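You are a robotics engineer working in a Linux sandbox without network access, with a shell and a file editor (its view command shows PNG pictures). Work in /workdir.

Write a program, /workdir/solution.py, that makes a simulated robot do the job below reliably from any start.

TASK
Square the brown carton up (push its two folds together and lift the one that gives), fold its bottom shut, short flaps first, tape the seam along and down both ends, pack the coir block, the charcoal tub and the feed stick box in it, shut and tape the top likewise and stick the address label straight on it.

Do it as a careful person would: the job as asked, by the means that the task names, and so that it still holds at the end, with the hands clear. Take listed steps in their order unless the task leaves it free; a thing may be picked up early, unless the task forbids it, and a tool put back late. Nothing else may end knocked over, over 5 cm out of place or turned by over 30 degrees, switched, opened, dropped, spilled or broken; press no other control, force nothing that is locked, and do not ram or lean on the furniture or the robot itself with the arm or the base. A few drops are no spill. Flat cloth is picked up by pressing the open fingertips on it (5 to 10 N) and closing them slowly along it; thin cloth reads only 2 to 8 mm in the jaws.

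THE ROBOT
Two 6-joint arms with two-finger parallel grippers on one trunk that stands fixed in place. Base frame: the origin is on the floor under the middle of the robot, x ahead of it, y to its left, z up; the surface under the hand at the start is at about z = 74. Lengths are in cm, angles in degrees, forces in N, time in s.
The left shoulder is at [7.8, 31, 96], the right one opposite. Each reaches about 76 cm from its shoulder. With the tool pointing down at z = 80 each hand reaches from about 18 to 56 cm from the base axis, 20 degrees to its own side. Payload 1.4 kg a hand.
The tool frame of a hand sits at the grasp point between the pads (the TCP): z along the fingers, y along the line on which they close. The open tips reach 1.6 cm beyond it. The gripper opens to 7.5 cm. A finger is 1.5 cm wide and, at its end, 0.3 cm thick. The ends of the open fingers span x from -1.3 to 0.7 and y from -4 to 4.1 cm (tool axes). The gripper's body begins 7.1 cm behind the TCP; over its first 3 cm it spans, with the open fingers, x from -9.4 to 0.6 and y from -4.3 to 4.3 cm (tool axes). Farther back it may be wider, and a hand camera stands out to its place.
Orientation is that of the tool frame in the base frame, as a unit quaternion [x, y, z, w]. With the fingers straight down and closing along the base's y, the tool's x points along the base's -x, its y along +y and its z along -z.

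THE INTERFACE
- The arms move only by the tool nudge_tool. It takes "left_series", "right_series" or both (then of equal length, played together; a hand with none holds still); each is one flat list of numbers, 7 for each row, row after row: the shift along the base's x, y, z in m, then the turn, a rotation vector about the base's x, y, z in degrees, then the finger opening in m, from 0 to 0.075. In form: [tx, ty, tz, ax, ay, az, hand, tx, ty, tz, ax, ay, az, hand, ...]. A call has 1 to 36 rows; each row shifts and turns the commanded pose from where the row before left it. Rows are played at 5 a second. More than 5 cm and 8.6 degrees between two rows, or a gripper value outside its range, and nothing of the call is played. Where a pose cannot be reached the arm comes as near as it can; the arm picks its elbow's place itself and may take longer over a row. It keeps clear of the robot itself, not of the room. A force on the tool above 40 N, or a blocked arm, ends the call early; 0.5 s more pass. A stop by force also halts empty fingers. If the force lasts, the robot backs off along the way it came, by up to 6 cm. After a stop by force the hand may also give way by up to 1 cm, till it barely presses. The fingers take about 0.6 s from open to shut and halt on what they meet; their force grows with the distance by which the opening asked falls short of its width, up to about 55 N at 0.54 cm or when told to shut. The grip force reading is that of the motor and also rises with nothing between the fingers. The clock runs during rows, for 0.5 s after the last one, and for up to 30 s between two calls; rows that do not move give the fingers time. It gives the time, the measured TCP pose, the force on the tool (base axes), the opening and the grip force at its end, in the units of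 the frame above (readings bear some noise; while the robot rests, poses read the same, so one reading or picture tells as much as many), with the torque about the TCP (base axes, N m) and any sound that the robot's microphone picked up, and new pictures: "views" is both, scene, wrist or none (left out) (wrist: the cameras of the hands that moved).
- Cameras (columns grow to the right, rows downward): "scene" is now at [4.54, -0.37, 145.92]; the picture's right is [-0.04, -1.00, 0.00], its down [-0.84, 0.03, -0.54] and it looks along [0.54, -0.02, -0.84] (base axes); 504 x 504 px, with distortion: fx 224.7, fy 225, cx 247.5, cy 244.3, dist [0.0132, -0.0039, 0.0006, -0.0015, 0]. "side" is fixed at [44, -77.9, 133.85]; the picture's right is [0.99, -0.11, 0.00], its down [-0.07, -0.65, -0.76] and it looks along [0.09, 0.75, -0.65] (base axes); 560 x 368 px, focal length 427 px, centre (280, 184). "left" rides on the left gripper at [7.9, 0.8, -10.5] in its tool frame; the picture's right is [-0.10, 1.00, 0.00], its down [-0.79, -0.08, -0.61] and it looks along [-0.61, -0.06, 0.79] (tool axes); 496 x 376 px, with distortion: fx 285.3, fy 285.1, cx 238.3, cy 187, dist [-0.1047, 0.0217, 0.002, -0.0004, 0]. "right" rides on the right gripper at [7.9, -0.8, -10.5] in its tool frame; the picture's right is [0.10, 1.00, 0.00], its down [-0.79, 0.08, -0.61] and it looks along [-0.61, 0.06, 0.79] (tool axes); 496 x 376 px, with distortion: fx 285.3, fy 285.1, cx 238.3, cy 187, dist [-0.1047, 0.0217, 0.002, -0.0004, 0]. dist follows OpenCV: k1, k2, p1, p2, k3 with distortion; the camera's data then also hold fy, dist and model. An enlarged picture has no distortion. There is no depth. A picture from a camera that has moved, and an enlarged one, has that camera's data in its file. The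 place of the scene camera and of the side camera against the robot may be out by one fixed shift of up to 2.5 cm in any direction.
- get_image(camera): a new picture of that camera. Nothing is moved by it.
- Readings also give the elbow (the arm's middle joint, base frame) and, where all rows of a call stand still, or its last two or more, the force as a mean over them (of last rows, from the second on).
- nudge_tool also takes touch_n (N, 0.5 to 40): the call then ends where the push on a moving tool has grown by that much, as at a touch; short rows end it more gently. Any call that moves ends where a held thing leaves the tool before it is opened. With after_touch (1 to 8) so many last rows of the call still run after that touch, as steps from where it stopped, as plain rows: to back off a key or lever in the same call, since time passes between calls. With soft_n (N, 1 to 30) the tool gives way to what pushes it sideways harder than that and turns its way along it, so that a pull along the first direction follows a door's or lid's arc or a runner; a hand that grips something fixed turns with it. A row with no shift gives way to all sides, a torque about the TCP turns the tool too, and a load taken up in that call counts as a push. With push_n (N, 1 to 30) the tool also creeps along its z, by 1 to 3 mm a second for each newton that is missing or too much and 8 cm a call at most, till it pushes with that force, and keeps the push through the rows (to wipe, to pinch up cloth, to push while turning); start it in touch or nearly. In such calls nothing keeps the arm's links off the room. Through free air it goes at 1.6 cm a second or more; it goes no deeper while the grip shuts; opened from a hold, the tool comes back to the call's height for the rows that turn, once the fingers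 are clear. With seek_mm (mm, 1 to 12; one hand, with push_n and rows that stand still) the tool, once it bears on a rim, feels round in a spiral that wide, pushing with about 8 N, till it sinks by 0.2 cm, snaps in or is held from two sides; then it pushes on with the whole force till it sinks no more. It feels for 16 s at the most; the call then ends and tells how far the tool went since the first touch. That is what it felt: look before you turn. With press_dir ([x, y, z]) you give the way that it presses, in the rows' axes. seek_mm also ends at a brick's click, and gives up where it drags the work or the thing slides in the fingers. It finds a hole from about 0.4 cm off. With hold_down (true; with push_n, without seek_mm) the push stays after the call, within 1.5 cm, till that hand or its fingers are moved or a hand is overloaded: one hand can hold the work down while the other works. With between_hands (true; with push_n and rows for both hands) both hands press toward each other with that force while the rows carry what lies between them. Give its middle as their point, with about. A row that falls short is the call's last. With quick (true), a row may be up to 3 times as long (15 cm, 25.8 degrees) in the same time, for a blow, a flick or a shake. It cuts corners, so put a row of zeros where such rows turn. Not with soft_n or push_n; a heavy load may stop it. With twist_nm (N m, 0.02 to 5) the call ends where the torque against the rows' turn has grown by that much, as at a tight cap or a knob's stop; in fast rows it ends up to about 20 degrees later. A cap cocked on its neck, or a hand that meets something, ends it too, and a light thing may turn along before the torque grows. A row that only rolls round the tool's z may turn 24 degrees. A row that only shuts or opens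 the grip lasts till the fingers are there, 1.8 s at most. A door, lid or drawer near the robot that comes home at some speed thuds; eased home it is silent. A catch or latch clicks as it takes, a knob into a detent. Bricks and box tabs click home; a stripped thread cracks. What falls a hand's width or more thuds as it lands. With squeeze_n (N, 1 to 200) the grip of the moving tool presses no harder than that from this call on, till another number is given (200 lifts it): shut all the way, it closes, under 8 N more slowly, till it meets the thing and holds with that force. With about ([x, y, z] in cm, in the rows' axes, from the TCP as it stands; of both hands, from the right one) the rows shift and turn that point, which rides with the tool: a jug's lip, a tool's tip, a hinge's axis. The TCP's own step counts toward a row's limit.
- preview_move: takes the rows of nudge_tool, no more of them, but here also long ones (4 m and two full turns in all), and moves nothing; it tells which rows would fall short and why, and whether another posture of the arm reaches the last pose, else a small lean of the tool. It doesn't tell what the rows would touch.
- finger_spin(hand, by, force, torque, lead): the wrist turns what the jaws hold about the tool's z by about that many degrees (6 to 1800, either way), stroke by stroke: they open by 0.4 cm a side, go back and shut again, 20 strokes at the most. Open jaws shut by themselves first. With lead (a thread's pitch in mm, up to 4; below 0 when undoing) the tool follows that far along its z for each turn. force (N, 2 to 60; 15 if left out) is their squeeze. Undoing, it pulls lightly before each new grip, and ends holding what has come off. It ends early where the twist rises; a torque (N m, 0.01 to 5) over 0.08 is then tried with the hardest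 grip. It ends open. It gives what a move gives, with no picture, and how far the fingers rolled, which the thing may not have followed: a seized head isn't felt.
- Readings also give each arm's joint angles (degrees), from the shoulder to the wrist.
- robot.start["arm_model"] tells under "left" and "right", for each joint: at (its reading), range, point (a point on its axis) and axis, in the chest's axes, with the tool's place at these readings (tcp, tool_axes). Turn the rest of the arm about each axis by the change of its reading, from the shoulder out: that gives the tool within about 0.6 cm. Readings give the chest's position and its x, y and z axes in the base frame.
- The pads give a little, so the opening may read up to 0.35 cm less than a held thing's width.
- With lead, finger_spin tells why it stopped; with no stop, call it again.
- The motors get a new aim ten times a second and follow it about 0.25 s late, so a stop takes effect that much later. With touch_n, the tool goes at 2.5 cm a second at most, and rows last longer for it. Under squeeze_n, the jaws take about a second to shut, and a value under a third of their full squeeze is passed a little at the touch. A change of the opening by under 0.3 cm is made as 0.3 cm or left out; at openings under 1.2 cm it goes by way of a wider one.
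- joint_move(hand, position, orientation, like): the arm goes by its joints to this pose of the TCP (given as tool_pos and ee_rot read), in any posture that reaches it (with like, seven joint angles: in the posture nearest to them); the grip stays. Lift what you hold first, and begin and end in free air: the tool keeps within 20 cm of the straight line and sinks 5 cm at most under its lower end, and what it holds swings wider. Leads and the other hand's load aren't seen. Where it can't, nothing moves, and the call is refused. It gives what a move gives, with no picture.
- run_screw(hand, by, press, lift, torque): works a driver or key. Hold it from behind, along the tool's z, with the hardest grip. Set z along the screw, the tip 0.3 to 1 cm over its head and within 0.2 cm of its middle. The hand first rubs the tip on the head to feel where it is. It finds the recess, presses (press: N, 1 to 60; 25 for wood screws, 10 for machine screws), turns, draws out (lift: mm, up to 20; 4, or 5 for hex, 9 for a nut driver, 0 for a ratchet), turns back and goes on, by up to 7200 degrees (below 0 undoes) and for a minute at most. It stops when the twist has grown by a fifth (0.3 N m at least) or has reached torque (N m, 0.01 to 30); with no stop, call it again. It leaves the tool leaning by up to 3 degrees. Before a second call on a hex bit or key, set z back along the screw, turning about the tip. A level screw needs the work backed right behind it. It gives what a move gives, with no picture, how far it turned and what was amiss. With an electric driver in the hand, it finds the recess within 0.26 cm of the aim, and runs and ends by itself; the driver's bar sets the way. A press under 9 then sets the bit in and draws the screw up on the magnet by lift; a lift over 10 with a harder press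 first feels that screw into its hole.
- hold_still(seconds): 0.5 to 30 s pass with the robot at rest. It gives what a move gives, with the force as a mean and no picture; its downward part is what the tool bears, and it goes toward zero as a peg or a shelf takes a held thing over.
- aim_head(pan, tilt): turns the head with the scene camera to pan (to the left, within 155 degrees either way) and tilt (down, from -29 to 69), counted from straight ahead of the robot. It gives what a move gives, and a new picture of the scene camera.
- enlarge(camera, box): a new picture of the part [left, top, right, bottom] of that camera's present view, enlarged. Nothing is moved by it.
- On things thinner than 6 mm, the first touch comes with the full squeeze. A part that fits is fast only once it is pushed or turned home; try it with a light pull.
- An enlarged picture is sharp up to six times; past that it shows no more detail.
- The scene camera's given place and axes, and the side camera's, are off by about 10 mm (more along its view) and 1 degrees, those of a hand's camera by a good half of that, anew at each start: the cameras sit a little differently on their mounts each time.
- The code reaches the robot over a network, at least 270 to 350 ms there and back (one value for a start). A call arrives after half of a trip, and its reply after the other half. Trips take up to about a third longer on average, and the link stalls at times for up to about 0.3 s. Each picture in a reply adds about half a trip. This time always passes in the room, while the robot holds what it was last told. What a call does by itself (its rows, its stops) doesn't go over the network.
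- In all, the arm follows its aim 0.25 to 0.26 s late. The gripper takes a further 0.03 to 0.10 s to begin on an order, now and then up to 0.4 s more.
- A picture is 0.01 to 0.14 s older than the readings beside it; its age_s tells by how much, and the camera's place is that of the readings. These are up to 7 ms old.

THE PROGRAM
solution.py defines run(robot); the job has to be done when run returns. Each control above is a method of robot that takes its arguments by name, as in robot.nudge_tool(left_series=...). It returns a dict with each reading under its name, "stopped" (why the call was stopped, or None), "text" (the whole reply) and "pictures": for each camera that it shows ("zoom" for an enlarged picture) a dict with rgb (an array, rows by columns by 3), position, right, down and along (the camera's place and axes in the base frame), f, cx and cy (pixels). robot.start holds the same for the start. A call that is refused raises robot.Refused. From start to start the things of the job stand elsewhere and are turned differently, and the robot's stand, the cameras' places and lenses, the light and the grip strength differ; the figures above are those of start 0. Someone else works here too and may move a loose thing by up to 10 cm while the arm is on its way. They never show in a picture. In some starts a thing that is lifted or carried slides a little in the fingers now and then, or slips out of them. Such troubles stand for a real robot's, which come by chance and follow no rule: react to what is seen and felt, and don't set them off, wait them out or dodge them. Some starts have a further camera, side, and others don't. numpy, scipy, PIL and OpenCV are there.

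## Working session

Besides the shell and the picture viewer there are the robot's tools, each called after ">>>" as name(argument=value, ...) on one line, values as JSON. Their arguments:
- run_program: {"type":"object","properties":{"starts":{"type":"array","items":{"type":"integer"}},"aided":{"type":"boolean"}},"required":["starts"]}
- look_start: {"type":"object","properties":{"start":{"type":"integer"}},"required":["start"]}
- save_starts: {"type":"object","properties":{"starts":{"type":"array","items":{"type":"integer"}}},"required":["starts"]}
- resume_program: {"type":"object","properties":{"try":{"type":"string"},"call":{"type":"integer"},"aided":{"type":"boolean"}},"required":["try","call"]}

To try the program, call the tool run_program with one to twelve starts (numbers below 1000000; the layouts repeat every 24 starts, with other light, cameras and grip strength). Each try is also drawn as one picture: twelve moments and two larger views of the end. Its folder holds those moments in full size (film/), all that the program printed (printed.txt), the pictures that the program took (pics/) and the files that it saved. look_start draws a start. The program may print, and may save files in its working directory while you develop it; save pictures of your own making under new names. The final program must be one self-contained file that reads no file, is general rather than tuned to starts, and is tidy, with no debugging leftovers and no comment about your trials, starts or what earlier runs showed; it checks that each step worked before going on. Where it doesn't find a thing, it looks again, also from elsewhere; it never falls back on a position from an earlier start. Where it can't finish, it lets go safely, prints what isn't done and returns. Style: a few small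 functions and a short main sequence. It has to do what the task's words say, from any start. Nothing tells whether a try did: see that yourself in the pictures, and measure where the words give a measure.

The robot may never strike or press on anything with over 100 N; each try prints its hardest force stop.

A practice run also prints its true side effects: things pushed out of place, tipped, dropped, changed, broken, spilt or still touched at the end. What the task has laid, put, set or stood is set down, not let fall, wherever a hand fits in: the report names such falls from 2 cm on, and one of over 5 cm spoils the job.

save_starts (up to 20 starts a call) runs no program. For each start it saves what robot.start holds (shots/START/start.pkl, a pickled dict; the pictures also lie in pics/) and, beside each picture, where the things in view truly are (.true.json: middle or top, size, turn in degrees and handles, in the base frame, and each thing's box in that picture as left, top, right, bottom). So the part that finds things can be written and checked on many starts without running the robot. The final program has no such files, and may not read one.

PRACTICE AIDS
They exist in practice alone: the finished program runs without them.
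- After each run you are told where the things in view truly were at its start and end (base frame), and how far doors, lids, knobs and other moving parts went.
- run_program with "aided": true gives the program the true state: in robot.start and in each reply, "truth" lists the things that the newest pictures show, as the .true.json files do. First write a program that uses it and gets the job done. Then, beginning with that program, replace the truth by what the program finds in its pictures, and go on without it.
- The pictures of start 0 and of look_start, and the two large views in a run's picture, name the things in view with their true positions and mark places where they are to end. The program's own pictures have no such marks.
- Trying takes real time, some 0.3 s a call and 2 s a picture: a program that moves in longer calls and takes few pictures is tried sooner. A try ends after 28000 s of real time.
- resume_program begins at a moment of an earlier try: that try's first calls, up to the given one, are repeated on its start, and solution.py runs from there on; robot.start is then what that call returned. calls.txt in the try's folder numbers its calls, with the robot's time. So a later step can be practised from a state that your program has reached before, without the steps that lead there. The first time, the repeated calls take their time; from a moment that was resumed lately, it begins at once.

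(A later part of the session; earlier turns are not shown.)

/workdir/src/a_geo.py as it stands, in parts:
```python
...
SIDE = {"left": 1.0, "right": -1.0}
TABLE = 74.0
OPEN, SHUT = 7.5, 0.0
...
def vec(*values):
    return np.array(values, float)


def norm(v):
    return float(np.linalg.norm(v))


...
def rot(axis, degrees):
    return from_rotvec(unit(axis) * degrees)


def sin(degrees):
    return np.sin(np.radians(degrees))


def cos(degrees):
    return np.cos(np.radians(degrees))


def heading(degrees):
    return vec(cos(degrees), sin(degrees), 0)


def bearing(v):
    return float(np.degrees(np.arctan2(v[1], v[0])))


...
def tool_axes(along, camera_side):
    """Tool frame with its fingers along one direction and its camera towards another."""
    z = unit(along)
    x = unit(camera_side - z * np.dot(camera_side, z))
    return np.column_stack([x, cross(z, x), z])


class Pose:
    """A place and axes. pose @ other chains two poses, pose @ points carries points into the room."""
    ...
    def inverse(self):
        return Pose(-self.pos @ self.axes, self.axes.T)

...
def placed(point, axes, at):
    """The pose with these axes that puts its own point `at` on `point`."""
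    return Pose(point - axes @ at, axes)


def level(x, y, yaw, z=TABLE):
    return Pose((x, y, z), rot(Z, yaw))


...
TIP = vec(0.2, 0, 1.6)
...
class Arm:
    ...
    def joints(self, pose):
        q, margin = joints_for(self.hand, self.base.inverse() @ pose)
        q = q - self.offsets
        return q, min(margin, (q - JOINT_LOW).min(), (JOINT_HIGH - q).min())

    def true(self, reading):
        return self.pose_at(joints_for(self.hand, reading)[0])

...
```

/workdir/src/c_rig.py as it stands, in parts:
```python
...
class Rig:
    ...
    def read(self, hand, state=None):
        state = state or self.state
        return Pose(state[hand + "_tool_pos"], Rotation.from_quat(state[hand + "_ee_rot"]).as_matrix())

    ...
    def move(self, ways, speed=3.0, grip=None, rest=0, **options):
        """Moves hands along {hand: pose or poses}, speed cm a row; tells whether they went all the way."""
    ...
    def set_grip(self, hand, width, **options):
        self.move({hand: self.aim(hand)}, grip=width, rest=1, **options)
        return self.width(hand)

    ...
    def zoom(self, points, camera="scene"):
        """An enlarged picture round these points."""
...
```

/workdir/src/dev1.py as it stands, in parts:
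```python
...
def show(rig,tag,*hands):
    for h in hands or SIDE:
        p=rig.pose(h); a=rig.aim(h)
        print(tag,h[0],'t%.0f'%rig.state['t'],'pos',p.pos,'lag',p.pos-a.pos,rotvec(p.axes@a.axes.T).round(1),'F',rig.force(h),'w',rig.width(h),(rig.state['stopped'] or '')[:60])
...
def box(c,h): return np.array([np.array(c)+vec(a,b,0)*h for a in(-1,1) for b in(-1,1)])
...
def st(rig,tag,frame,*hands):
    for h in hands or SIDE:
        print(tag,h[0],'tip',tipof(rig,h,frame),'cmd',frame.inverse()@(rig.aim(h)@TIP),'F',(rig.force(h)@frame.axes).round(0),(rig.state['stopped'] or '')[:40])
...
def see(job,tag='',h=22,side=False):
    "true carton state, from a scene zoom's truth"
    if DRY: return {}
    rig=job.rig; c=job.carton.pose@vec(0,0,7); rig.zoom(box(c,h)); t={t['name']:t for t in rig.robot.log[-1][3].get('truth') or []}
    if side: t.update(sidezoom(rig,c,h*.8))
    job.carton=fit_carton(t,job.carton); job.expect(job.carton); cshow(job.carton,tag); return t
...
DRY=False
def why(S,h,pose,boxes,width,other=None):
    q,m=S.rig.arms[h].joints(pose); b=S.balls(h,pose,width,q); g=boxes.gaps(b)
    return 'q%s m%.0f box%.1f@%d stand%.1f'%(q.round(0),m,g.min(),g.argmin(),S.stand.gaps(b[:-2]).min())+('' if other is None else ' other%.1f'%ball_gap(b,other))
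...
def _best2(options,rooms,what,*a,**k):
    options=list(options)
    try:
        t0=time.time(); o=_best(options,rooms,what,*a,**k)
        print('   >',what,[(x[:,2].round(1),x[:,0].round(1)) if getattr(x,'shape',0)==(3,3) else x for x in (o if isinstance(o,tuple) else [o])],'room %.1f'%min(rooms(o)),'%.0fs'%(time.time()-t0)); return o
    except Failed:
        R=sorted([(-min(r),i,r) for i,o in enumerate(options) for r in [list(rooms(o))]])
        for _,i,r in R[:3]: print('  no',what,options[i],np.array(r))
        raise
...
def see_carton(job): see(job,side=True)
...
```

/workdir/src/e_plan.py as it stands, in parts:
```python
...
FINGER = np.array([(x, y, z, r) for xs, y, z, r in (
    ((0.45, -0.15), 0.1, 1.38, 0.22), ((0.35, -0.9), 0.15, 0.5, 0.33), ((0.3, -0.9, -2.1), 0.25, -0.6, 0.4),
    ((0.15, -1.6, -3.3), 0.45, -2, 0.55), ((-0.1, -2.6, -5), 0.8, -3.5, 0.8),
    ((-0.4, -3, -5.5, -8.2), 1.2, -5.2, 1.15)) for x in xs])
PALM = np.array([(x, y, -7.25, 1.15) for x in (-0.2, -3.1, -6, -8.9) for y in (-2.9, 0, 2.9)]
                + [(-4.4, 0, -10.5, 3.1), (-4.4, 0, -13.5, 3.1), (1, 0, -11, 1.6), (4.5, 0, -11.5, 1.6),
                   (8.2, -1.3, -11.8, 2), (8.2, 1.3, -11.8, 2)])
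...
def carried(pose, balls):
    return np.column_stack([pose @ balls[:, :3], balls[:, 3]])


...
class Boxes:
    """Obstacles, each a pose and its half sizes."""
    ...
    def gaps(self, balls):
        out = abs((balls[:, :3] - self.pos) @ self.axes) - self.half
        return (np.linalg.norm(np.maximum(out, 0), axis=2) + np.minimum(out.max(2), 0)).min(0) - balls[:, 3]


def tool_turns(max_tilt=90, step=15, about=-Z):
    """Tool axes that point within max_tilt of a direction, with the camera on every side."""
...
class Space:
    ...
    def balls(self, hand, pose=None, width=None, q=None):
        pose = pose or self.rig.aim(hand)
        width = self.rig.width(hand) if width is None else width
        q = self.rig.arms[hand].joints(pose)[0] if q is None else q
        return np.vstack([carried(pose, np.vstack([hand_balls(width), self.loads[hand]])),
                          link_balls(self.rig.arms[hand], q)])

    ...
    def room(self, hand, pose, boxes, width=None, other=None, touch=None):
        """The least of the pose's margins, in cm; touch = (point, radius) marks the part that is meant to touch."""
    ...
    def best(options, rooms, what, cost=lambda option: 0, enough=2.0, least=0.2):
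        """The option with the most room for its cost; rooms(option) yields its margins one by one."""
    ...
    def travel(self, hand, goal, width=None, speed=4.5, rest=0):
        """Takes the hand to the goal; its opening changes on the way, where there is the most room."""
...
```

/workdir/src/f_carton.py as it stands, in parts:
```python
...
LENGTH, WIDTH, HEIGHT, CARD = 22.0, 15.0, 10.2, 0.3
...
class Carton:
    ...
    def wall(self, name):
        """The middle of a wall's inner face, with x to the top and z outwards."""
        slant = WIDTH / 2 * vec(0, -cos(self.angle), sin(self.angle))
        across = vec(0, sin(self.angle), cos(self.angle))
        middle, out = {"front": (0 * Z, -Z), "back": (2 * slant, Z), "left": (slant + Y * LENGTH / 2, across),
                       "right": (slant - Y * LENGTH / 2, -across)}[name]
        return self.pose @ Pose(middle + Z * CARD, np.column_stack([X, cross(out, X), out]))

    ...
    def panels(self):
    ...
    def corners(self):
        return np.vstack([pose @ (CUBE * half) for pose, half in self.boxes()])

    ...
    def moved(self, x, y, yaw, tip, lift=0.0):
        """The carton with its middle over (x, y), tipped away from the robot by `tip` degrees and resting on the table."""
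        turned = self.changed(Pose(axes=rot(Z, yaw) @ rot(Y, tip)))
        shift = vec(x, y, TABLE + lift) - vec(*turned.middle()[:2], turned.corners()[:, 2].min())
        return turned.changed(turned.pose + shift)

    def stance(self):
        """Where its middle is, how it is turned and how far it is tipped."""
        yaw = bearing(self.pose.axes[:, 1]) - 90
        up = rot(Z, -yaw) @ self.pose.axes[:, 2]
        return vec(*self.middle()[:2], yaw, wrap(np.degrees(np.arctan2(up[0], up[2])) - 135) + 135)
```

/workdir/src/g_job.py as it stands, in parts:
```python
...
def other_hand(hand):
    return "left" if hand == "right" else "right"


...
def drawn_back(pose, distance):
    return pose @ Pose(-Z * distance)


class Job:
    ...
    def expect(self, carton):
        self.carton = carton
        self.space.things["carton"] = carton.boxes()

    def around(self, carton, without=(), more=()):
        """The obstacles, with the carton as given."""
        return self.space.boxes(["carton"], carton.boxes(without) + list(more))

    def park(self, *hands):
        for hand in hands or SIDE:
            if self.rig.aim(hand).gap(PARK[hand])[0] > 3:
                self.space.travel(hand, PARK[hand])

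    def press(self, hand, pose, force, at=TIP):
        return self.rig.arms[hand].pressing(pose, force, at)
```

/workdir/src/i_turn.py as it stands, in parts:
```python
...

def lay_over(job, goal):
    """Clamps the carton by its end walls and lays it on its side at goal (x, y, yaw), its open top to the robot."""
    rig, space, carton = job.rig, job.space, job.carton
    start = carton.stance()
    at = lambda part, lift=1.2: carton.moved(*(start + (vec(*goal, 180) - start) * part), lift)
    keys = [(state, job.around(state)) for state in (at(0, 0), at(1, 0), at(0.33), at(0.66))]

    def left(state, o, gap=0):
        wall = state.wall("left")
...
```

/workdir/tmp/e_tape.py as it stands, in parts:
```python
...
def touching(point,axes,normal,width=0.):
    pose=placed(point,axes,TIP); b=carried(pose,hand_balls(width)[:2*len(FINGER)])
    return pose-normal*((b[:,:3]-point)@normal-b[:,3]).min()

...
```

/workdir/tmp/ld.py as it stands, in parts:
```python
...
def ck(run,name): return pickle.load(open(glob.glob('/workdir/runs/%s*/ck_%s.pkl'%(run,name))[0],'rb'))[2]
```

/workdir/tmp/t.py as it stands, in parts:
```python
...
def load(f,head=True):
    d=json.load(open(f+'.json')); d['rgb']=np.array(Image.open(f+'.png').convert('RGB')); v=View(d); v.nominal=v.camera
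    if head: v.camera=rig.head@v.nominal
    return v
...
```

```bash
cd /workdir; python3 - <<'E'
s=open('src/i_turn.py').read()
i=s.index('def lay_over')
s=s[:i]+'''def tip_over(job, goal):
    """Two fingertips take the carton by its end walls like a hinge and walk it over its far edge to goal (x, y, yaw)."""
    rig, space, carton = job.rig, job.space, job.carton
    start = carton.stance()
    rest = 90 * round(start[3] / 90)
    hinge, balance = {90: (vec(-3.2, 0, 3.8), 37), 180: (vec(3.3, 0, 5.9), 42)}[rest]
    far, high = ((carton.corners() - carton.middle()) @ heading(start[2])).max(), carton.middle()[2] - TABLE

    def pivoted(tip, short=0.0):
        middle = vec(*goal[:2], 0) + heading(goal[2]) * (high * sin(tip) - far * cos(tip) - high - short)
        return vec(*middle[:2], goal[2], rest + tip)
    states = [*np.linspace(start, pivoted(balance - 4, 3), 8), pivoted(balance, 1.5),
              *(pivoted(tip) for tip in np.linspace(balance + 6, 90, 7))]
    path = [carton.moved(*state) for state in states]
    keys = [(k, job.around(path[k])) for k in (0, 15, 7, 4, 11)]

    def pose(hand, axes, k, gap=0):
        state, rolled = path[k], min(states[k][3] - rest, balance)
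        out = state.pose.axes[:, 1] * SIDE[hand]
        point = state.pose @ hinge + out * (LENGTH / 2 + CARD + gap)
        return touching(point, rot(Z, states[k][2]) @ rot(Y, rolled) @ axes, out)
    turns = {}
    for hand, side in SIDE.items():
        rooms = lambda axes: (space.room(hand, pose(hand, axes, k, gap), boxes, SHUT,
                                         touch=(pose(hand, axes, k) @ TIP, 6)) for gap in (0, 2.5) for k, boxes in keys)
        turns[hand] = space.best(tool_turns(75, 15, -Y * side), rooms, "clamp the carton",
                                 lambda axes: 2 + 2 * side * axes[1, 2])

    def clamp(steps, force, gap=0, **options):
        rig.move({hand: [job.press(hand, pose(hand, turns[hand], k, gap), -path[k].pose.axes[:, 1] * side * force)
                         for k in steps] for hand, side in SIDE.items()}, **options)
    for hand in SIDE:
        space.travel(hand, pose(hand, turns[hand], 0, 2.5), width=SHUT)
    clamp([0], 0, speed=0.8)
    clamp([0], 12, speed=0.6, rest=1)
    probe2(job,path[0])
    clamp(range(1, 5), 12, speed=1.2, rest=1)
    probe2(job,path[4])
    clamp(range(5, 9), 12, speed=1.2, rest=1)
    probe2(job,path[8])
    clamp(range(9, 12), 12, speed=1.2, rest=1)
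    probe2(job,path[11])
    clamp(range(12, 16), 12, speed=1.2, rest=1)
    probe2(job,path[15])
    clamp([15], 0, speed=0.6)
    clamp([15], 0, 2.5, speed=1)
    job.expect(path[-1])
    see_carton(job)
'''
open('src/i_turn.py','w').write(s)
E
cat >> tmp/e.py <<'E'
def probe2(job,c):
    if DRY: return
    print('want',c.stance().round(1)); job.expect(c); see(job,side=True); st(job.rig,'   ',job.carton.pose)
def flip(job): tip_over(job,(49,-17,25))
def up2(job): tip_over(job,job.place)
E
./m flip,up2 060 leave +v
```

```text
   > clamp the carton [(array([ 0. , -1. , -0.3]), array([1., 0., 0.]))] room 2.2 0s
   > clamp the carton [(array([ 0.8,  0.5, -0.4]), array([0.2, 0.4, 0.9]))] room 2.2 0s
-- flip done, call 215, t 560
   > clamp the carton [(array([ 0. , -0.9, -0.5]), array([1., 0., 0.]))] room 2.4 0s
   > clamp the carton [(array([ 0.8,  0.5, -0.4]), array([-0. ,  0.7,  0.7]))] room 2.2 0s
-- up2 done, call 225, t 576

resume 060_start0 call 205
```

>>> resume_program(try="060_start0", call=205, aided=true)

```text
start 0: the program ran to its end; ended at 608 s after 44 calls; force stops 0; side effects: none; picture: runs/061_start0/film.png
truly, at the start (base frame, cm): coir block middle [48.6, 3.6, 75.8], turned 7.0 degrees; brown carton inside top [40.8, -13.5, 81.8], turned -93.0 degrees; charcoal tub middle [68.4, -2.0, 76.8], turned -6.0 degrees; feed stick box middle [50.8, 15.9, 75.5], turned -97.0 degrees; address label middle [62.9, 12.0, 81.5], turned -83.0 degrees; brown carton back bottom flap middle [35.5, -28.2, 75.1], turned to 0.0 degrees (shut 90.0, open 0.0); brown carton front bottom flap middle [36.3, -13.2, 74.2], turned to 0.0 degrees (shut 90.0, open 0.0); brown carton right bottom flap middle [35.7, -31.7, 74.4], turned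 to -0.0 degrees (shut 90.0, open 0.0); brown carton left bottom flap middle [36.9, -9.7, 74.8], turned to 0.0 degrees (shut 90.0, open 0.0); brown carton back wall middle [44.4, -28.7, 75.1], turned to 178.0 degrees (shut 90.0, open 0.0); brown carton right wall middle [44.1, -32.2, 74.4], turned to 2.0 degrees (shut 90.0, open 0.0); brown carton left wall middle [45.4, -10.2, 74.8], turned to 2.0 degrees (shut 90.0, open 0.0); brown carton back top flap middle [53.2, -29.2, 75.1], turned to 0.0 degrees (shut 90.0, open 0.0); brown carton front top flap middle [54.1, -14.2, 74.2], turned to 0.0 degrees (shut 90.0, open 0.0); brown carton left top flap middle [53.9, -10.7, 74.8], turned to 0.0 degrees (shut 90.0, open 0.0); green tape gun middle [46.9, -49.0, 76.9], turned 5.0 degrees
truly, at the end (base frame, cm): brown carton middle [49.9, -16.1, 79.2], turned -60.0 degrees; coir block middle [48.8, 4.1, 75.8], turned 3.0 degrees; brown carton inside top [43.2, -19.9, 74.8], turned -60.0 degrees; charcoal tub middle [68.4, -2.0, 76.8], turned -6.0 degrees; feed stick box middle [50.8, 15.9, 75.5], turned -97.0 degrees; address label middle [62.9, 12.0, 81.5], turned -83.0 degrees; brown carton right top flap middle [48.9, -29.7, 87.7], turned to -0.0 degrees (shut 90.0, open 0.0); brown carton left wall middle [37.7, -10.3, 79.2], turned to 89.3 degrees (shut 90.0, open 0.0); brown carton right wall middle [48.9, -29.7, 79.2], turned to 89.3 degrees (shut 90.0, open 0.0); brown carton left top flap middle [37.7, -10.3, 87.7], turned to 0.0 degrees (shut 90.0, open 0.0); brown carton left bottom flap middle [39.6, -13.6, 74.6], turned to 89.9 degrees (shut 90.0, open 0.0); brown carton right bottom flap middle [46.9, -26.4, 74.6], turned to 89.9 degrees (shut 90.0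, open 0.0); brown carton front top flap middle [49.9, -16.1, 88.1], turned to 0.4 degrees (shut 90.0, open 0.0); brown carton front bottom flap middle [46.6, -18.0, 74.2], turned to 90.2 degrees (shut 90.0, open 0.0); brown carton back top flap middle [36.7, -23.9, 88.1], turned to 1.3 degrees (shut 90.0, open 0.0); brown carton back wall middle [36.7, -23.9, 79.2], turned to 90.7 degrees (shut 90.0, open 0.0)
truly, parts that move: brown carton back bottom flap turns from 90 (shut) to 0 (open) degrees: 0 at the start, 0 to 90.3 on the way, 90.2 at the end; brown carton front bottom flap turns from 90 (shut) to 0 (open) degrees: 0 at the start, 0 to 90.3 on the way, 90.2 at the end; brown carton right bottom flap turns from 90 (shut) to 0 (open) degrees: -0 at the start, -0 to 90 on the way, 89.9 at the end; brown carton left bottom flap turns from 90 (shut) to 0 (open) degrees: 0 at the start, 0 to 90 on the way, 89.9 at the end; brown carton back wall turns from 90 (shut) to 0 (open) degrees: 178 at the start, 90.7 to 178 on the way, 90.7 at the end; brown carton right wall turns from 90 (shut) to 0 (open) degrees: 2 at the start, 2 to 89.3 on the way, 89.3 at the end; brown carton left wall turns from 90 (shut) to 0 (open) degrees: 2 at the start, 2 to 89.3 on the way, 89.3 at the end; brown carton back top flap turns from 90 (shut) to 0 (open) degrees: 0 at the start, 0 to 1.3 on the way, 1.3 at the end
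 [  1. -11.   1.] 
want [ 37.4 -22.4  25.  127. ]
    carton [ 38.2 -22.   25.4 120.3] roll 0 z -0.3 ang 89.3 bb=90 fb=90 lb=90 rb=90
    l tip [-3.38 11.4   3.2 ] cmd [-5.35 10.36  2.05] F [ 0. 12.  0.] 
    r tip [ -3.09 -11.01   3.38] cmd [-3.75 -8.65  2.08] F [-0. -9. -3.] 
want [ 43.7 -19.5  25.  148.7]
    carton [ 44.2 -19.4  25.6 145.6] roll 1 z -0.7 ang 89.3 bb=90 fb=90 lb=90 rb=90
    l tip [-3.19 11.28  3.29] cmd [-4.15 10.56  1.6 ] F [ 0. 15. -1.] 
    r tip [ -3.12 -10.95   3.55] cmd [-3.02 -8.26  2.27] F [  2. -10.  -2.] 
want [ 49. -17.  25. 180.]
    carton [ 49.1 -17.4  27.2 181.1] roll -0 z 0.0 ang 89.3 bb=90 fb=90 lb=90 rb=90
    l tip [-3.06 11.24  3.55] cmd [-3.06 10.4   1.77] F [ 2. 18. -4.] 
    r tip [ -3.27 -10.9    3.73] cmd [-2.34 -7.8   3.2 ] F [  3. -10.  -5.] 
    carton [ 49.  -17.2  26.1 180.1] roll -0 z 0.0 ang 89.3 bb=90 fb=90 lb=90 rb=90
-- flip done, call 227, t 575
   > clamp the carton [(array([ 0. , -0.9, -0.5]), array([1., 0., 0.]))] room 2.3 0s
   > clamp the carton [(array([ 0.8,  0.5, -0.4]), array([-0. ,  0.7,  0.7]))] room 1.9 0s
want [ 49.  -17.2  26.1 180.1]
    carton [ 49.1 -17.1  26.3 180.1] roll -0 z 0.0 ang 89.3 bb=90 fb=90 lb=90 rb=90
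    l tip [ 3.71 11.2   5.76] cmd [4.24 9.1  2.48] F [ 0. 13. -0.] 
    r tip [  3.46 -11.11   6.09] cmd [ 3.91 -9.19  5.69] F [  1. -14.  -1.] 
want [ 40.5 -21.7  28.3 201.7]
    carton [ 41.1 -21.4  27.9 193.7] roll 1 z 0.0 ang 89.3 bb=90 fb=90 lb=90 rb=90
    l tip [ 3.72 11.3   5.49] cmd [4.74 9.35 2.12] F [-1.  9.  1.] 
    r tip [  3.53 -11.21   5.91] cmd [ 4.48 -8.89  4.85] F [ -2. -12.   1.] 
want [ 36.  -24.1  30.  222. ]
    carton [ 36.9 -23.6  31.3 208.2] roll -0 z 0.0 ang 89.3 bb=90 fb=90 lb=90 rb=90
    l tip [ 3.74 11.34  5.62] cmd [4.57 9.53 2.42] F [ 1. 15. -1.] 
    r tip [  3.55 -11.13   5.99] cmd [ 5.11 -8.39  5.06] F [  3. -10.  -1.] 
want [ 40.  -21.7  30.  242. ]
    carton [ 40.9 -21.4  31.7 237.5] roll 0 z -0.0 ang 89.3 bb=90 fb=90 lb=90 rb=90
    l tip [ 3.67 11.32  6.48] cmd [5.8  9.56 4.15] F [ 2. 17. -1.] 
    r tip [  3.34 -11.14   6.05] cmd [ 4.92 -8.35  6.77] F [  3. -14.  -3.] 
want [ 43. -20.  30. 270.]
    carton [ 43.3 -19.9  30.6 270. ] roll -0 z -0.1 ang 89.3 bb=90 fb=90 lb=90 rb=90
    l tip [ 3.55 11.31  6.61] cmd [6.6  9.42 5.66] F [ 1. 15.  2.] 
    r tip [  3.31 -11.09   5.96] cmd [ 4.41 -8.34  6.96] F [  4. -10.   4.] 
    carton [ 43.3 -20.   30.  270. ] roll 0 z -0.1 ang 89.3 bb=90 fb=90 lb=90 rb=90
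-- up2 done, call 249, t 606
```

```bash
cd /workdir
python3 - <<'E'
import json,glob,numpy as np
for k in range(24):
    T={}
    for f in sorted(glob.glob('/workdir/shots/%d/pics/*.true.json'%k)):
        d=json.load(open(f)); d=d if isinstance(d,list) else d.get('things',d)
        for t in d: T[t['name']]=t
    def s(n):
        if n not in T: return n+'?'
        t=T[n]; c=t['centre']; return '%3.0f,%3.0f y%4.0f'%(c[0],c[1],t['yaw'])
    b=T['brown carton back wall']; yaw=np.degrees(np.arctan2(-b['axis'][1],-b['axis'][0])); c=np.array(b['centre'][:2])+15*np.array([-np.sin(np.radians(yaw)),np.cos(np.radians(yaw))])
    print('%2d flat %3.0f,%3.0f y%3.0f'%(k,*c,yaw),'| coir',s('coir block'),'| tub',s('charcoal tub'),'| feed',s('feed stick box'),'| label',s('address label'),'| gun',s('green tape gun'), [n for n in T if not n.startswith('brown') and n not in('coir block','charcoal tub','feed stick box','address label','green tape gun')], T['coir block']['size'],T['charcoal tub']['size'],T['feed stick box']['size']) if k<1 else print('%2d flat %3.0f,%3.0f y%3.0f'%(k,*c,yaw),'| coir',s('coir block'),'| tub',s('charcoal tub'),'| feed',s('feed stick box'),'| label',s('address label'),'| gun',s('green tape gun'))
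E
```

```text
 0 flat  45,-14 y -3 | coir  49,  4 y   7 | tub  68, -2 y  -6 | feed  51, 16 y -97 | label  63, 12 y -83 | gun  47,-49 y   5 [] [10.0, 5.2, 3.6] [5.2, 5.2, 5.6] [8.5, 4.8, 3.0]
 1 flat  43,-14 y -0 | coir  34,  3 y  -2 | tub  35, 15 y -20 | feed  46, 13 y 180 | label  54,  7 y -90 | gun green tape gun?
 2 flat  37, -9 y -2 | coir  41, 14 y -56 | tub  29, 19 y  56 | feed  42, 24 y 168 | label  58, 15 y -83 | gun  46,-43 y  12
 3 flat  46, -5 y  3 | coir  39, 15 y  -4 | tub  47, 24 y 163 | feed  48, 13 y  86 | label  58, 18 y -99 | gun  52,-37 y   1
 4 flat  45,-18 y -2 | coir  42, -0 y  -4 | tub  29,  9 y-108 | feed  38, 10 y 100 | label  56,  4 y-116 | gun green tape gun?
 5 flat  38, -7 y 23 | coir  29, 11 y   1 | tub  40, 10 y 107 | feed  34, 22 y -14 | label  53, 14 y -91 | gun green tape gun?
 6 flat  43,-14 y  2 | coir  30,  1 y  12 | tub  24, 14 y 129 | feed  35, 10 y  18 | label  52,  8 y-104 | gun green tape gun?
 7 flat  44,-26 y 37 | coir  39, -5 y   2 | tub  41,  2 y  78 | feed  51, -2 y  88 | label  62, -5 y -84 | gun  50,-61 y  -1
 8 flat  41,-22 y 21 | coir  37,  2 y  -6 | tub  50, -4 y -12 | feed  49,  8 y 154 | label  64,  3 y -84 | gun  49,-59 y  10
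 9 flat  33,-18 y 23 | coir  28,  3 y-126 | tub  38,  6 y-103 | feed  39, 16 y-171 | label  50,  9 y -93 | gun  41,-52 y -11
10 flat  38,-13 y -7 | coir  34,  3 y  -2 | tub  33, 13 y -83 | feed  46,  6 y -90 | label  56,  6 y-116 | gun  46,-47 y   6
11 flat  37,-19 y  9 | coir  40, -1 y  -3 | tub  29,  4 y -21 | feed  41,  9 y -36 | label  56,  3 y-110 | gun  45,-60 y   5
12 flat  50, -9 y-30 | coir  37, 12 y-161 | tub  36, 21 y-146 | feed  50, 18 y 111 | label  61, 14 y-111 | gun  50,-45 y  13
13 flat  29,-17 y 10 | coir  28,  9 y -64 | tub  44,  0 y  34 | feed  40, 11 y 119 | label  54,  8 y -96 | gun green tape gun?
14 flat  39,-16 y 20 | coir  32,  3 y 160 | tub  32, 16 y  10 | feed  45, 12 y -94 | label  58, 10 y -88 | gun  45,-52 y   8
15 flat  43,-10 y -0 | coir  34,  8 y  -2 | tub  31, 18 y 121 | feed  45, 12 y -94 | label  54, 12 y -90 | gun green tape gun?
16 flat  49,-16 y 10 | coir  46,  3 y 176 | tub  44, 12 y  49 | feed  56, 12 y  99 | label  67,  5 y -97 | gun  55,-49 y  19
17 flat  34, -8 y-26 | coir  24, 11 y-155 | tub  23, 22 y -88 | feed  34, 12 y  88 | label  45, 15 y -68 | gun  32,-44 y   1
18 flat  43,-16 y 26 | coir  35,  2 y -24 | tub  34, 13 y-113 | feed  46, 10 y-108 | label  57,  9 y -76 | gun green tape gun?
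19 flat  42,-14 y  9 | coir  32,  4 y   1 | tub  33, 14 y 145 | feed  47, 10 y  81 | label  57,  4 y -99 | gun green tape gun?
20 flat  45,-15 y 16 | coir  43,  4 y  -6 | tub  43, 13 y-132 | feed  54, 10 y -98 | label  63,  9 y -89 | gun green tape gun?
21 flat  53,-24 y -0 | coir  44, -7 y  -2 | tub  38,  4 y -84 | feed  56, -6 y  76 | label  64, -3 y -90 | gun green tape gun?
22 flat  40,-21 y  6 | coir  35, -0 y  81 | tub  37, 10 y -89 | feed  46, -2 y 116 | label  60, -0 y-102 | gun  50,-55 y  15
23 flat  53,-24 y  5 | coir  48, -7 y   0 | tub  40,  1 y -80 | feed  54,  2 y-166 | label  67, -2 y -86 | gun green tape gun?
```

```bash
cd /workdir; cat > src/l_pack.py <<'E'


# ---------------------------------------------------------------- packing

COIR, FEED, TUB = "coir block", "feed stick box", "charcoal tub"
SIZES = {COIR: vec(10, 5.2, 3.6), FEED: vec(8.5, 4.8, 3), TUB: vec(5.2, 5.2, 5.6)}
# The hand only just fits into the carton, and the short flaps need room to be overbent.
# Per thing: the grasp's offset and tilt; where along the carton it goes in and ends; its place and lean across.
PACKING = {COIR: (2.5, 15, 0, 0, 4.1, 18), FEED: (-2.8, 20, 5.5, 6.6, -2.9, -6), TUB: (0, 11, 2.6, 0.9, -2.8, -6)}
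FLOOR, RIM = 0.75, 17.8


def good_grip(name, along, tilt):
    """The tool pose on one of the goods, its camera towards the thing's x and raised by the tilt."""
    return Pose((along, 0, SIZES[name][2] - 0.3), tool_axes(vec(sin(tilt), 0, -cos(tilt)), X))


def good_balls(name):
    radius = SIZES[name].min() / 2
    return np.array([(*(SIZES[name] / 2 - radius) * (x, y, z) + Z * SIZES[name][2] / 2, radius + 0.3)
                     for x in (-1, 0, 1) for y in (-1, 1) for z in (-1, 1)])


def like_poses(name, pose):
    return [pose @ Pose(axes=rot(Z, yaw)) for yaw in range(0, 360, 15 if name == TUB else 180)]


def expect_good(job, name, pose):
    job.goods[name] = pose
    job.space.things[name] = [(pose + Z * SIZES[name][2] / 2, SIZES[name] / 2)]


def grasp_rooms(job, hand, name, pose):
    boxes = job.space.boxes([name])
    yield job.space.room(hand, pose, boxes, OPEN, touch=(pose.pos - Z * 2, 3.2))
    yield job.space.room(hand, pose + Z * 6, boxes, OPEN)


def take_good(job, hand, name, pose, grip):
    rig, space = job.rig, job.space
    job.park(other_hand(hand))
    space.travel(hand, pose @ grip + Z * 6, width=OPEN)
    rig.move({hand: pose @ grip}, speed=1.2, rest=1)
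    rig.set_grip(hand, SHUT, squeeze_n=16)
    show(rig,'took',hand)
    del space.things[name]
    space.loads[hand] = carried(grip.inverse(), good_balls(name))
    rig.move({hand: pose @ grip + Z * 6}, speed=1.5)


def let_go(job, hand, width):
    job.rig.set_grip(hand, width, squeeze_n=200)
    job.space.loads[hand] = np.zeros((0, 4))


def bring_near(job, name):
    """Sets one of the goods down where the right hand can take it as packing needs."""
    space, grip, boxes = job.space, good_grip(name, *PACKING[name][:2]), job.space.boxes([name, "table"])
    free = [level(x, y, yaw) for x in np.arange(job.edge + 7, 52, 3.5) for y in np.arange(-12, 14, 3.5)
            for yaw in range(0, 360, 30)]
    free = [place for place in free if boxes.gaps(carried(place, good_balls(name))).min() > 3.5
            and all(room > 1.8 for room in grasp_rooms(job, "right", name, place @ grip))]
    grasps = [(hand, pose, tilt) for hand in SIDE for pose in like_poses(name, job.goods[name]) for tilt in range(-55, 11, 8)
              if min(grasp_rooms(job, hand, name, pose @ good_grip(name, 0, tilt))) > 0.3]
    ends = lambda place: like_poses(name, place)[::2 if name == TUB else 1]

    def rooms(o):
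        (hand, pose, tilt), place = o
        return chain(*(grasp_rooms(job, hand, name, p @ good_grip(name, 0, tilt)) for p in (place, pose)))
    options = product(grasps, [end for place in free[::1 + len(free) // 30] for end in ends(place)])
    (hand, pose, tilt), place = space.best(options, rooms, "bring the %s near" % name,
                                           lambda o: abs(o[0][2] + 10) / 60 + norm(o[1].pos - o[0][1].pos) / 60, 1.5)
    grip = good_grip(name, 0, tilt)
    take_good(job, hand, name, pose, grip)
    space.travel(hand, place @ grip + Z * 6, speed=3)
    job.rig.move({hand: place @ grip + Z * 0.1}, speed=0.8, rest=1)
    let_go(job, hand, OPEN)
    job.rig.move({hand: place @ grip + Z * 6}, speed=1.5)
    expect_good(job, name, place)
    job.park(hand)
    see_good(job, name)


def way_in(carton, name, side, slant):
    """The thing's poses from above the flaps down to its place; side is the end that the hand's camera faces."""
    _, _, entry, end, across, lean = PACKING[name]
    floor, (_, width, height) = level(*carton.stance()[:3]), SIZES[name]
    stops = [(entry, 0.5, RIM + 2.5, slant), (entry, 0.5, RIM - height, (slant + lean) / 2),
             (entry, across * 0.7, RIM - height - 5, lean), (entry, across, FLOOR + 4, lean),
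             (entry, across, FLOOR + 0.9, lean), (end, across, FLOOR + 0.5, lean), (end, across, FLOOR, lean)]
    return [floor @ placed(vec(a, s * side, z + height + abs(sin(turn)) * width / 2),
                           rot(Y, -turn) @ rot(Z, 90 * side), Z * height) for s, a, z, turn in stops]


def pack(job, name, side):
    rig, space, grip = job.rig, job.space, good_grip(name, *PACKING[name][:2])
    choose = lambda: space.best(like_poses(name, job.goods[name]), lambda pose: grasp_rooms(job, "right", name, pose @ grip),
                                "take the " + name, least=1.0)
    try:
        pose = choose()
    except Failed:
        bring_near(job, name)
        pose = choose()
    take_good(job, "right", name, pose, grip)
    see_carton(job)
    width, boxes = SIZES[name][1] + 0.9, space.boxes()
    slant = space.best(range(0, 41, 8), lambda slant: (space.room("right", pose @ grip, boxes, width)
                                                       for pose in way_in(job.carton, name, side, slant)[:2]),
                       "pack the " + name, lambda slant: abs(slant - 10) / 40, 1.2, -0.2)
    way = [pose @ grip for pose in way_in(job.carton, name, side, slant)]
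    print('rooms',np.array([space.room("right", pose, boxes, width) for pose in way]))
    space.travel("right", way[0], speed=3, rest=1)
    rig.move({"right": way[1:]}, speed=1, rest=1, touch_n=15)
    show(rig,'in','right'); see_good(job,name)
    let_go(job, "right", width)
    rig.move({"right": [drawn_back(way[-1], 2.5), *way[3::-1]]}, speed=1.5)
    job.park("right"); see_carton(job); see_good(job,name)
E
cat >> src/dev1.py <<'E'
def see_good(job,name):
    if DRY: return
    rig=job.rig; rig.zoom(np.vstack([box(job.goods[name].pos,10),box(job.carton.middle(),16)])); t={t['name']:t for t in rig.robot.log[-1][3].get('truth') or []}
    if name not in t: t=T(rig,'right')
    if name in t:
        x=t[name]; F=level(*job.carton.stance()[:3]); print('  ',name,x['centre'],x['yaw'],x.get('tilt'),'in carton',F.inverse()@x['centre'])
        if name in job.space.things: expect_good(job,name,level(*x['centre'][:2],x['yaw']))
E
cat >> tmp/e.py <<'E'
def goods(job):
    job.goods={}
    for n in SIZES: p=job.space.things[n][0][0]; expect_good(job,n,level(*p.pos[:2],bearing(p.axes[:,0])))
    job.park(); see_good(job,COIR)
def pcoir(job): pack(job,COIR,1)
def pfeed(job): pack(job,FEED,-1)
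def ptub(job): pack(job,TUB,1)
E
sed -i "s/'room %.1f'%min(rooms(o))/'room %.1f'%min(rooms(o))/" src/dev1.py; grep -n "__repr__" src/*.py; cat >> src/dev1.py <<'E'
Pose.__repr__=lambda p:'P(%.1f,%.1f,%.1f;%.0f)'%(*p.pos,bearing(p.axes[:,0]))
E
time ./m goods,pcoir,pfeed,ptub 061 up2 +v
```

```text
-- goods done, call 251, t 618
  no take the coir block P(48.6,3.6,74.0;7) [-5.7  -5.72]
  no take the coir block P(48.6,3.6,74.0;-173) [-6.24 -6.76]
   > bring the coir block near [('left', P(48.6,3.6,74.0;-173), -15), P(46.5,2.0,74.0;150)] room 2.3 0s
took l t623 pos [48.6  3.6 77.3] lag [-0. -0.  0.] [-0.  0. -0.] F [ 1.4 -1.6 -2.5] w 0.0 
   > take the coir block [P(46.5,2.0,74.0;-30)] room 2.3 0s
took r t643 pos [48.67  0.75 77.3 ] lag [ 0. -0. -0.] [-0. -0.  0.] F [ 2.1 -1.4 -1. ] w 0.0 
   > pack the coir block [8] room 2.5 0s
rooms [ 2.45  2.53  0.19 -1.01 -0.99 -0.99 -0.99]
in r t660 pos [ 45.67 -15.74  78.87] lag [ 0. -0.  0.] [ 0. -0.  0.] F [ 2.1 -1.4 -1. ] w 0.0 
-- pcoir done, call 271, t 668
  no take the feed stick box P(50.8,15.9,74.0;83) [-3.81 -3.8 ]
  no take the feed stick box P(50.8,15.9,74.0;-97) [-18.73 -19.04]
   > bring the feed stick box near [('right', P(50.8,15.9,74.0;-97), -47), P(39.5,12.5,74.0;-60)] room 0.3 0s
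took r t677 pos [50.8 15.9 76.7] lag [ 0. -0. -0.] [-0. -0.  0.] F [ 2.1 -1.4 -1. ] w 0.0 
   > take the feed stick box [P(39.5,12.5,74.0;120)] room 1.9 0s
took r t698 pos [40.9  10.08 76.7 ] lag [0. 0. 0.] [ 0. -0. -0.] F [ 2.1 -1.4 -1. ] w 0.0 
   > pack the feed stick box [8] room 0.9 0s
rooms [ 3.51  0.94  0.37 -0.39 -0.39 -0.39 -0.39]
in r t714 pos [ 42.65 -24.76  77.7 ] lag [-0.  0.  0.] [-0.  0. -0.] F [ 2.1 -1.4 -1. ] w 0.0 
-- pfeed done, call 291, t 723
  no take the charcoal tub P(68.4,-2.0,74.0;54) [-6.03 -6.76]
  no take the charcoal tub P(68.4,-2.0,74.0;-6) [-6.09 -6.82]
  no take the charcoal tub P(68.4,-2.0,74.0;69) [-7.26 -7.98]
   > bring the charcoal tub near [('right', P(68.4,-2.0,74.0;-156), -55), P(46.5,2.0,74.0;150)] room 1.5 0s
took r t731 pos [68.4 -2.  79.3] lag [ 0. -0.  0.] [0. 0. 0.] F [ 2.1 -1.4 -1. ] w 0.0 
   > take the charcoal tub [P(46.5,2.0,74.0;-30)] room 2.3 0s
took r t755 pos [46.5  2.  79.3] lag [0. 0. 0.] [-0. -0. -0.] F [ 2.1 -1.4 -1. ] w 0.0 
   > pack the charcoal tub [8] room 1.9 0s
rooms [ 1.85  2.98  0.36 -0.43 -0.36 -0.35 -0.34]
in r t773 pos [ 40.38 -20.64  80.32] lag [-0.  0.  0.] [-0.  0. -0.] F [ 2.1 -1.4 -1. ] w 0.0 
-- ptub done, call 311, t 782

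resume 061_start0 call 249
real	0m2.214s
user	0m2.240s
sys	0m0.080s
```

```bash
cd /workdir; cat tmp/ld.py; cat > tmp/x.py <<'E'
exec(open('/workdir/tmp/ld.py').read())
job=ck('061','up2'); S=job.space; c=job.carton; F=level(*c.stance()[:3])
for name,side in((COIR,1),(COIR,-1),(FEED,-1),(FEED,1),(TUB,1),(TUB,-1)):
    g=good_grip(name,*PACKING[name][:2]); print(name,side)
    for p in way_in(c,name,side,8)[1::2]:
        p=p@g; b=S.balls('right',p,SIZES[name][1]+.9); q,m=job.rig.arms['right'].joints(p)
        print('  m%.0f'%m,F.inverse()@p.pos,[(k,round(float(G.min()),1),int(G.argmin())) for k,bx in c.panels().items() for G in [Boxes([bx]).gaps(b)] if G.min()<1.2])
print(len(FINGER),len(PALM))
E
python3 tmp/x.py
```

```text
import glob,sys,types,pickle
__name__='sol'
exec(''.join(open(f).read() for f in sorted(glob.glob('/workdir/src/[a-y]_*.py'))+['/workdir/src/dev1.py']))
m=types.ModuleType('sol'); m.__dict__.update(globals()); sys.modules['sol']=m
def ck(run,name): return pickle.load(open(glob.glob('/workdir/runs/%s*/ck_%s.pkl'%(run,name))[0],'rb'))[2]
coir block 1
  m32 [ 0.57  2.5  18.09] []
  m52 [4.19 2.5  8.87] [('front', -0.3, 1), (('front', 1), -1.0, 16)]
  m52 [4.19 2.5  5.37] [('front', -1.0, 16), (('front', 1), -0.7, 15), (('right', 1), 1.1, 52)]
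coir block -1
  m21 [ 0.57 -2.5  18.09] []
  m22 [ 4.19 -2.5   8.87] [('front', -0.3, 18), (('front', 1), -1.0, 33)]
  m22 [ 4.19 -2.5   5.37] [('front', -1.0, 33), (('front', 1), -0.7, 32), (('left', 1), 1.1, 52)]
feed stick box -1
  m23 [ 0.51 -2.7  17.54] []
  m23 [-2.93 -2.7   7.7 ] [('back', -0.4, 16), (('back', 1), -0.4, 16)]
  m21 [-2.93 -3.8   4.2 ] [('back', -0.4, 16), (('back', 1), 0.3, 13), (('left', 1), 0.7, 52)]
feed stick box 1
  m15 [ 0.51  2.7  17.54] []
  m29 [-2.93  2.7   7.7 ] [('back', -0.4, 33), (('back', 1), -0.4, 33)]
  m36 [-2.93  3.8   4.2 ] [('back', -0.4, 33), (('back', 1), 0.3, 30), (('right', 1), 0.8, 52)]
charcoal tub 1
  m19 [ 0.51  2.6  17.55] []
  m27 [-2.83  2.6  10.32] [('back', 1.1, 23), (('back', 1), -0.4, 33)]
  m33 [-2.83  0.9   6.82] [('back', -0.2, 33), (('back', 1), -0.3, 33), (('right', 1), 0.6, 45)]
charcoal tub -1
  m19 [ 0.51 -2.6  17.55] []
  m19 [-2.83 -2.6  10.32] [('back', 1.1, 6), (('back', 1), -0.4, 16)]
  m22 [-2.83 -0.9   6.82] [('back', -0.2, 16), (('back', 1), -0.3, 16), (('left', 1), 0.6, 45)]
17 18
```

```bash
cd /workdir; python3 - <<'E'
s=open('src/l_pack.py').read()
s=s.replace('''# Per thing: the grasp's offset and tilt; where along the carton it goes in and ends; its place and lean across.
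PACKING = {COIR: (2.5, 15, 0, 0, 4.1, 18), FEED: (-2.8, 20, 5.5, 6.6, -2.9, -6), TUB: (0, 11, 2.6, 0.9, -2.8, -6)}''',
'''# Per thing: the grasp's offset and tilt; where along the carton it goes in and ends; its place across.
PACKING = {COIR: (2.5, 15, 0, 0, 1.5), FEED: (-2.8, 20, 5.5, 6.6, -1.8), TUB: (0, 11, 2.6, 0.9, -1.7)}''')
i=s.index('def way_in'); j=s.index('def pack(')
s=s[:i]+'''def way_in(carton, name, side, slant):
    """The thing's poses from above the flaps down to its place; side is the end that the hand's camera faces."""
    _, _, entry, end, across = PACKING[name]
    floor, height = level(*carton.stance()[:3]), SIZES[name][2]
    stops = [(entry, 0, RIM + 2.5, slant), (entry, 0, RIM - height, slant / 2), (entry, 0, RIM - height - 5, 0),
             (entry, across, FLOOR + 4.5, 0), (entry, across, FLOOR + 0.9, 0), (end, across, FLOOR + 0.6, 0),
             (end, across, FLOOR, 0)]
    return [floor @ placed(vec(a, s * side, z + height), rot(Y, -turn) @ rot(Z, 90 * side), Z * height)
            for s, a, z, turn in stops]


def push_aside(job, side):
    """The shut fingers, still inside the carton, push the coir block against the far wall."""
    floor = level(*job.carton.stance()[:3])
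    axes = rot(Z, 90 * side) @ good_grip(COIR, 0, 7).axes
    at = lambda across, height: floor @ Pose((across, 1.2 * side, FLOOR + height), axes)
    job.rig.move({"right": at(0, 6.5)}, speed=1.5)
    job.rig.set_grip("right", SHUT)
    job.rig.move({"right": [at(-2.8, 6.5), at(-2.8, 3), at(2.1, 3), at(0.5, 3.5), at(0, 6.5)]}, speed=1, touch_n=15)


'''+s[j:]
s=s.replace('''    rig.move({"right": [drawn_back(way[-1], 2.5), *way[3::-1]]}, speed=1.5)
''','''    rig.move({"right": way[-1] + Z * 2.5}, speed=1.5)
    if name == COIR:
        push_aside(job, side)
    rig.move({"right": way[2::-1]}, speed=1.5)
''')
s=s.replace("lambda o: abs(o[0][2] + 10) / 60 + norm(o[1].pos - o[0][1].pos) / 60, 1.5)","lambda o: abs(o[0][2] + 10) / 60 + norm(o[1].pos - o[0][1].pos) / 60, 1.5)")
open('src/l_pack.py','w').write(s)
E
./m goods,pcoir,pfeed,ptub 061 up2 +v | grep -v "no take"
```

```text
-- goods done, call 251, t 618
   > bring the coir block near [('left', P(48.6,3.6,74.0;-173), -15), P(46.5,2.0,74.0;150)] room 2.3 0s
took l t623 pos [48.6  3.6 77.3] lag [-0. -0.  0.] [-0.  0. -0.] F [ 1.4 -1.6 -2.5] w 0.0 
   > take the coir block [P(46.5,2.0,74.0;-30)] room 2.3 0s
took r t643 pos [48.67  0.75 77.3 ] lag [ 0. -0. -0.] [-0. -0.  0.] F [ 2.1 -1.4 -1. ] w 0.0 
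   > pack the coir block [8] room 2.4 0s
rooms [ 2.69  2.44  1.84  0.58  0.6   0.49 -0.11]
in r t660 pos [ 43.34 -17.09  78.05] lag [-0.  0. -0.] [0. 0. 0.] F [ 2.1 -1.4 -1. ] w 0.0 
-- pcoir done, call 275, t 673
   > bring the feed stick box near [('right', P(50.8,15.9,74.0;-97), -47), P(39.5,12.5,74.0;-60)] room 0.3 0s
took r t681 pos [50.8 15.9 76.7] lag [-0. -0. -0.] [ 0. -0.  0.] F [ 2.1 -1.4 -1. ] w 0.0 
   > take the feed stick box [P(39.5,12.5,74.0;120)] room 1.9 0s
took r t702 pos [40.9  10.08 76.7 ] lag [0. 0. 0.] [ 0. -0. -0.] F [ 2.1 -1.4 -1. ] w 0.0 
   > pack the feed stick box [8] room 0.9 0s
rooms [ 3.23  0.94  0.94  0.45 -0.33 -0.14 -0.14]
in r t720 pos [ 43.63 -24.19  77.45] lag [-0. -0.  0.] [-0.  0. -0.] F [ 2.1 -1.4 -1. ] w 0.0 
-- pfeed done, call 296, t 729
   > bring the charcoal tub near [('right', P(68.4,-2.0,74.0;-156), -55), P(46.5,2.0,74.0;150)] room 1.5 0s
took r t737 pos [68.4 -2.  79.3] lag [ 0. -0.  0.] [ 0. -0.  0.] F [ 2.1 -1.4 -1. ] w 0.0 
   > take the charcoal tub [P(46.5,2.0,74.0;-30)] room 2.3 0s
took r t761 pos [46.5  2.  79.3] lag [-0.  0.  0.] [-0. -0. -0.] F [ 2.1 -1.4 -1. ] w 0.0 
   > pack the charcoal tub [8] room 2.1 0s
rooms [2.1  2.82 1.94 0.28 0.36 0.37 0.24]
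in r t779 pos [ 41.36 -20.07  80.05] lag [-0.  0.  0.] [ 0.  0. -0.] F [ 2.1 -1.4 -1. ] w 0.0 
-- ptub done, call 317, t 787

resume 061_start0 call 249
```

```bash
cd /workdir; python3 - <<'E'
s=open('src/l_pack.py').read()
s=s.replace('''def grasp_rooms(job, hand, name, pose):
    boxes = job.space.boxes([name])
    yield job.space.room(hand, pose, boxes, OPEN, touch=(pose.pos - Z * 2, 3.2))
    yield job.space.room(hand, pose + Z * 6, boxes, OPEN)
''','''def opening(name):
    return SIZES[name][1] + 2


def grasp_rooms(job, hand, name, pose):
    boxes = job.space.boxes([name])
    yield job.space.room(hand, pose, boxes, opening(name), touch=(pose.pos - Z * 2, 3.2))
    yield job.space.room(hand, pose + Z * 6, boxes, opening(name))
''')
s=s.replace("Z * 6, width=OPEN)","Z * 6, width=opening(name))").replace("let_go(job, hand, OPEN)","let_go(job, hand, opening(name))")
open('src/l_pack.py','w').write(s)
E
cat > tmp/x.py <<'E'
exec(open('/workdir/tmp/ld.py').read())
job=ck('061','up2'); S=job.space
p=S.things[FEED][0][0]; p=level(*p.pos[:2],bearing(p.axes[:,0])); print(S.things['feeder'])
for pose in like_poses(FEED,p):
  for t in(-30,-15,0):
    g=pose@good_grip(FEED,0,t); print(pose,t,why(S,'left',g,S.boxes([FEED,'table']),6.8),'|',why(S,'left',g+Z*6,S.boxes([FEED]),6.8))
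E
python3 tmp/x.py
```

```text
[(P(64.4,12.2,77.8;7), array([7.5, 6. , 3.8]))]
P(50.8,15.9,74.0;-97) -30 q[ -23.   62.   59.   68.  -28. -106.] m10 box0.4@31 stand15.8 | q[ -23.   58.   53.   78.  -28. -106.] m10 box1.7@18 stand16.5
P(50.8,15.9,74.0;-97) -15 q[-17.  57.  68.  58. -14. -99.] m17 box0.0@31 stand17.1 | q[-17.  52.  63.  68. -14. -99.] m17 box1.7@20 stand17.9
P(50.8,15.9,74.0;-97) 0 q[-12.  55.  73.  52.   1. -93.] m23 box-0.1@30 stand17.6 | q[-12.  50.  68.  62.   1. -93.] m21 box1.7@20 stand18.4
P(50.8,15.9,74.0;83) -30 q[-12.  54.  75.  48.  31.  86.] m27 box-0.5@13 stand17.8 | q[-12.  49.  70.  58.  31.  86.] m23 box1.8@2 stand18.6
P(50.8,15.9,74.0;83) -15 q[-17.  55.  72.  51.  16.  81.] m24 box-0.3@13 stand17.4 | q[-17.  50.  67.  61.  16.  81.] m20 box1.8@2 stand18.2
P(50.8,15.9,74.0;83) 0 q[-23.  59.  66.  56.   1.  76.] m19 box0.1@13 stand16.4 | q[-22.  54.  60.  66.   1.  77.] m15 box1.8@2 stand17.2
```

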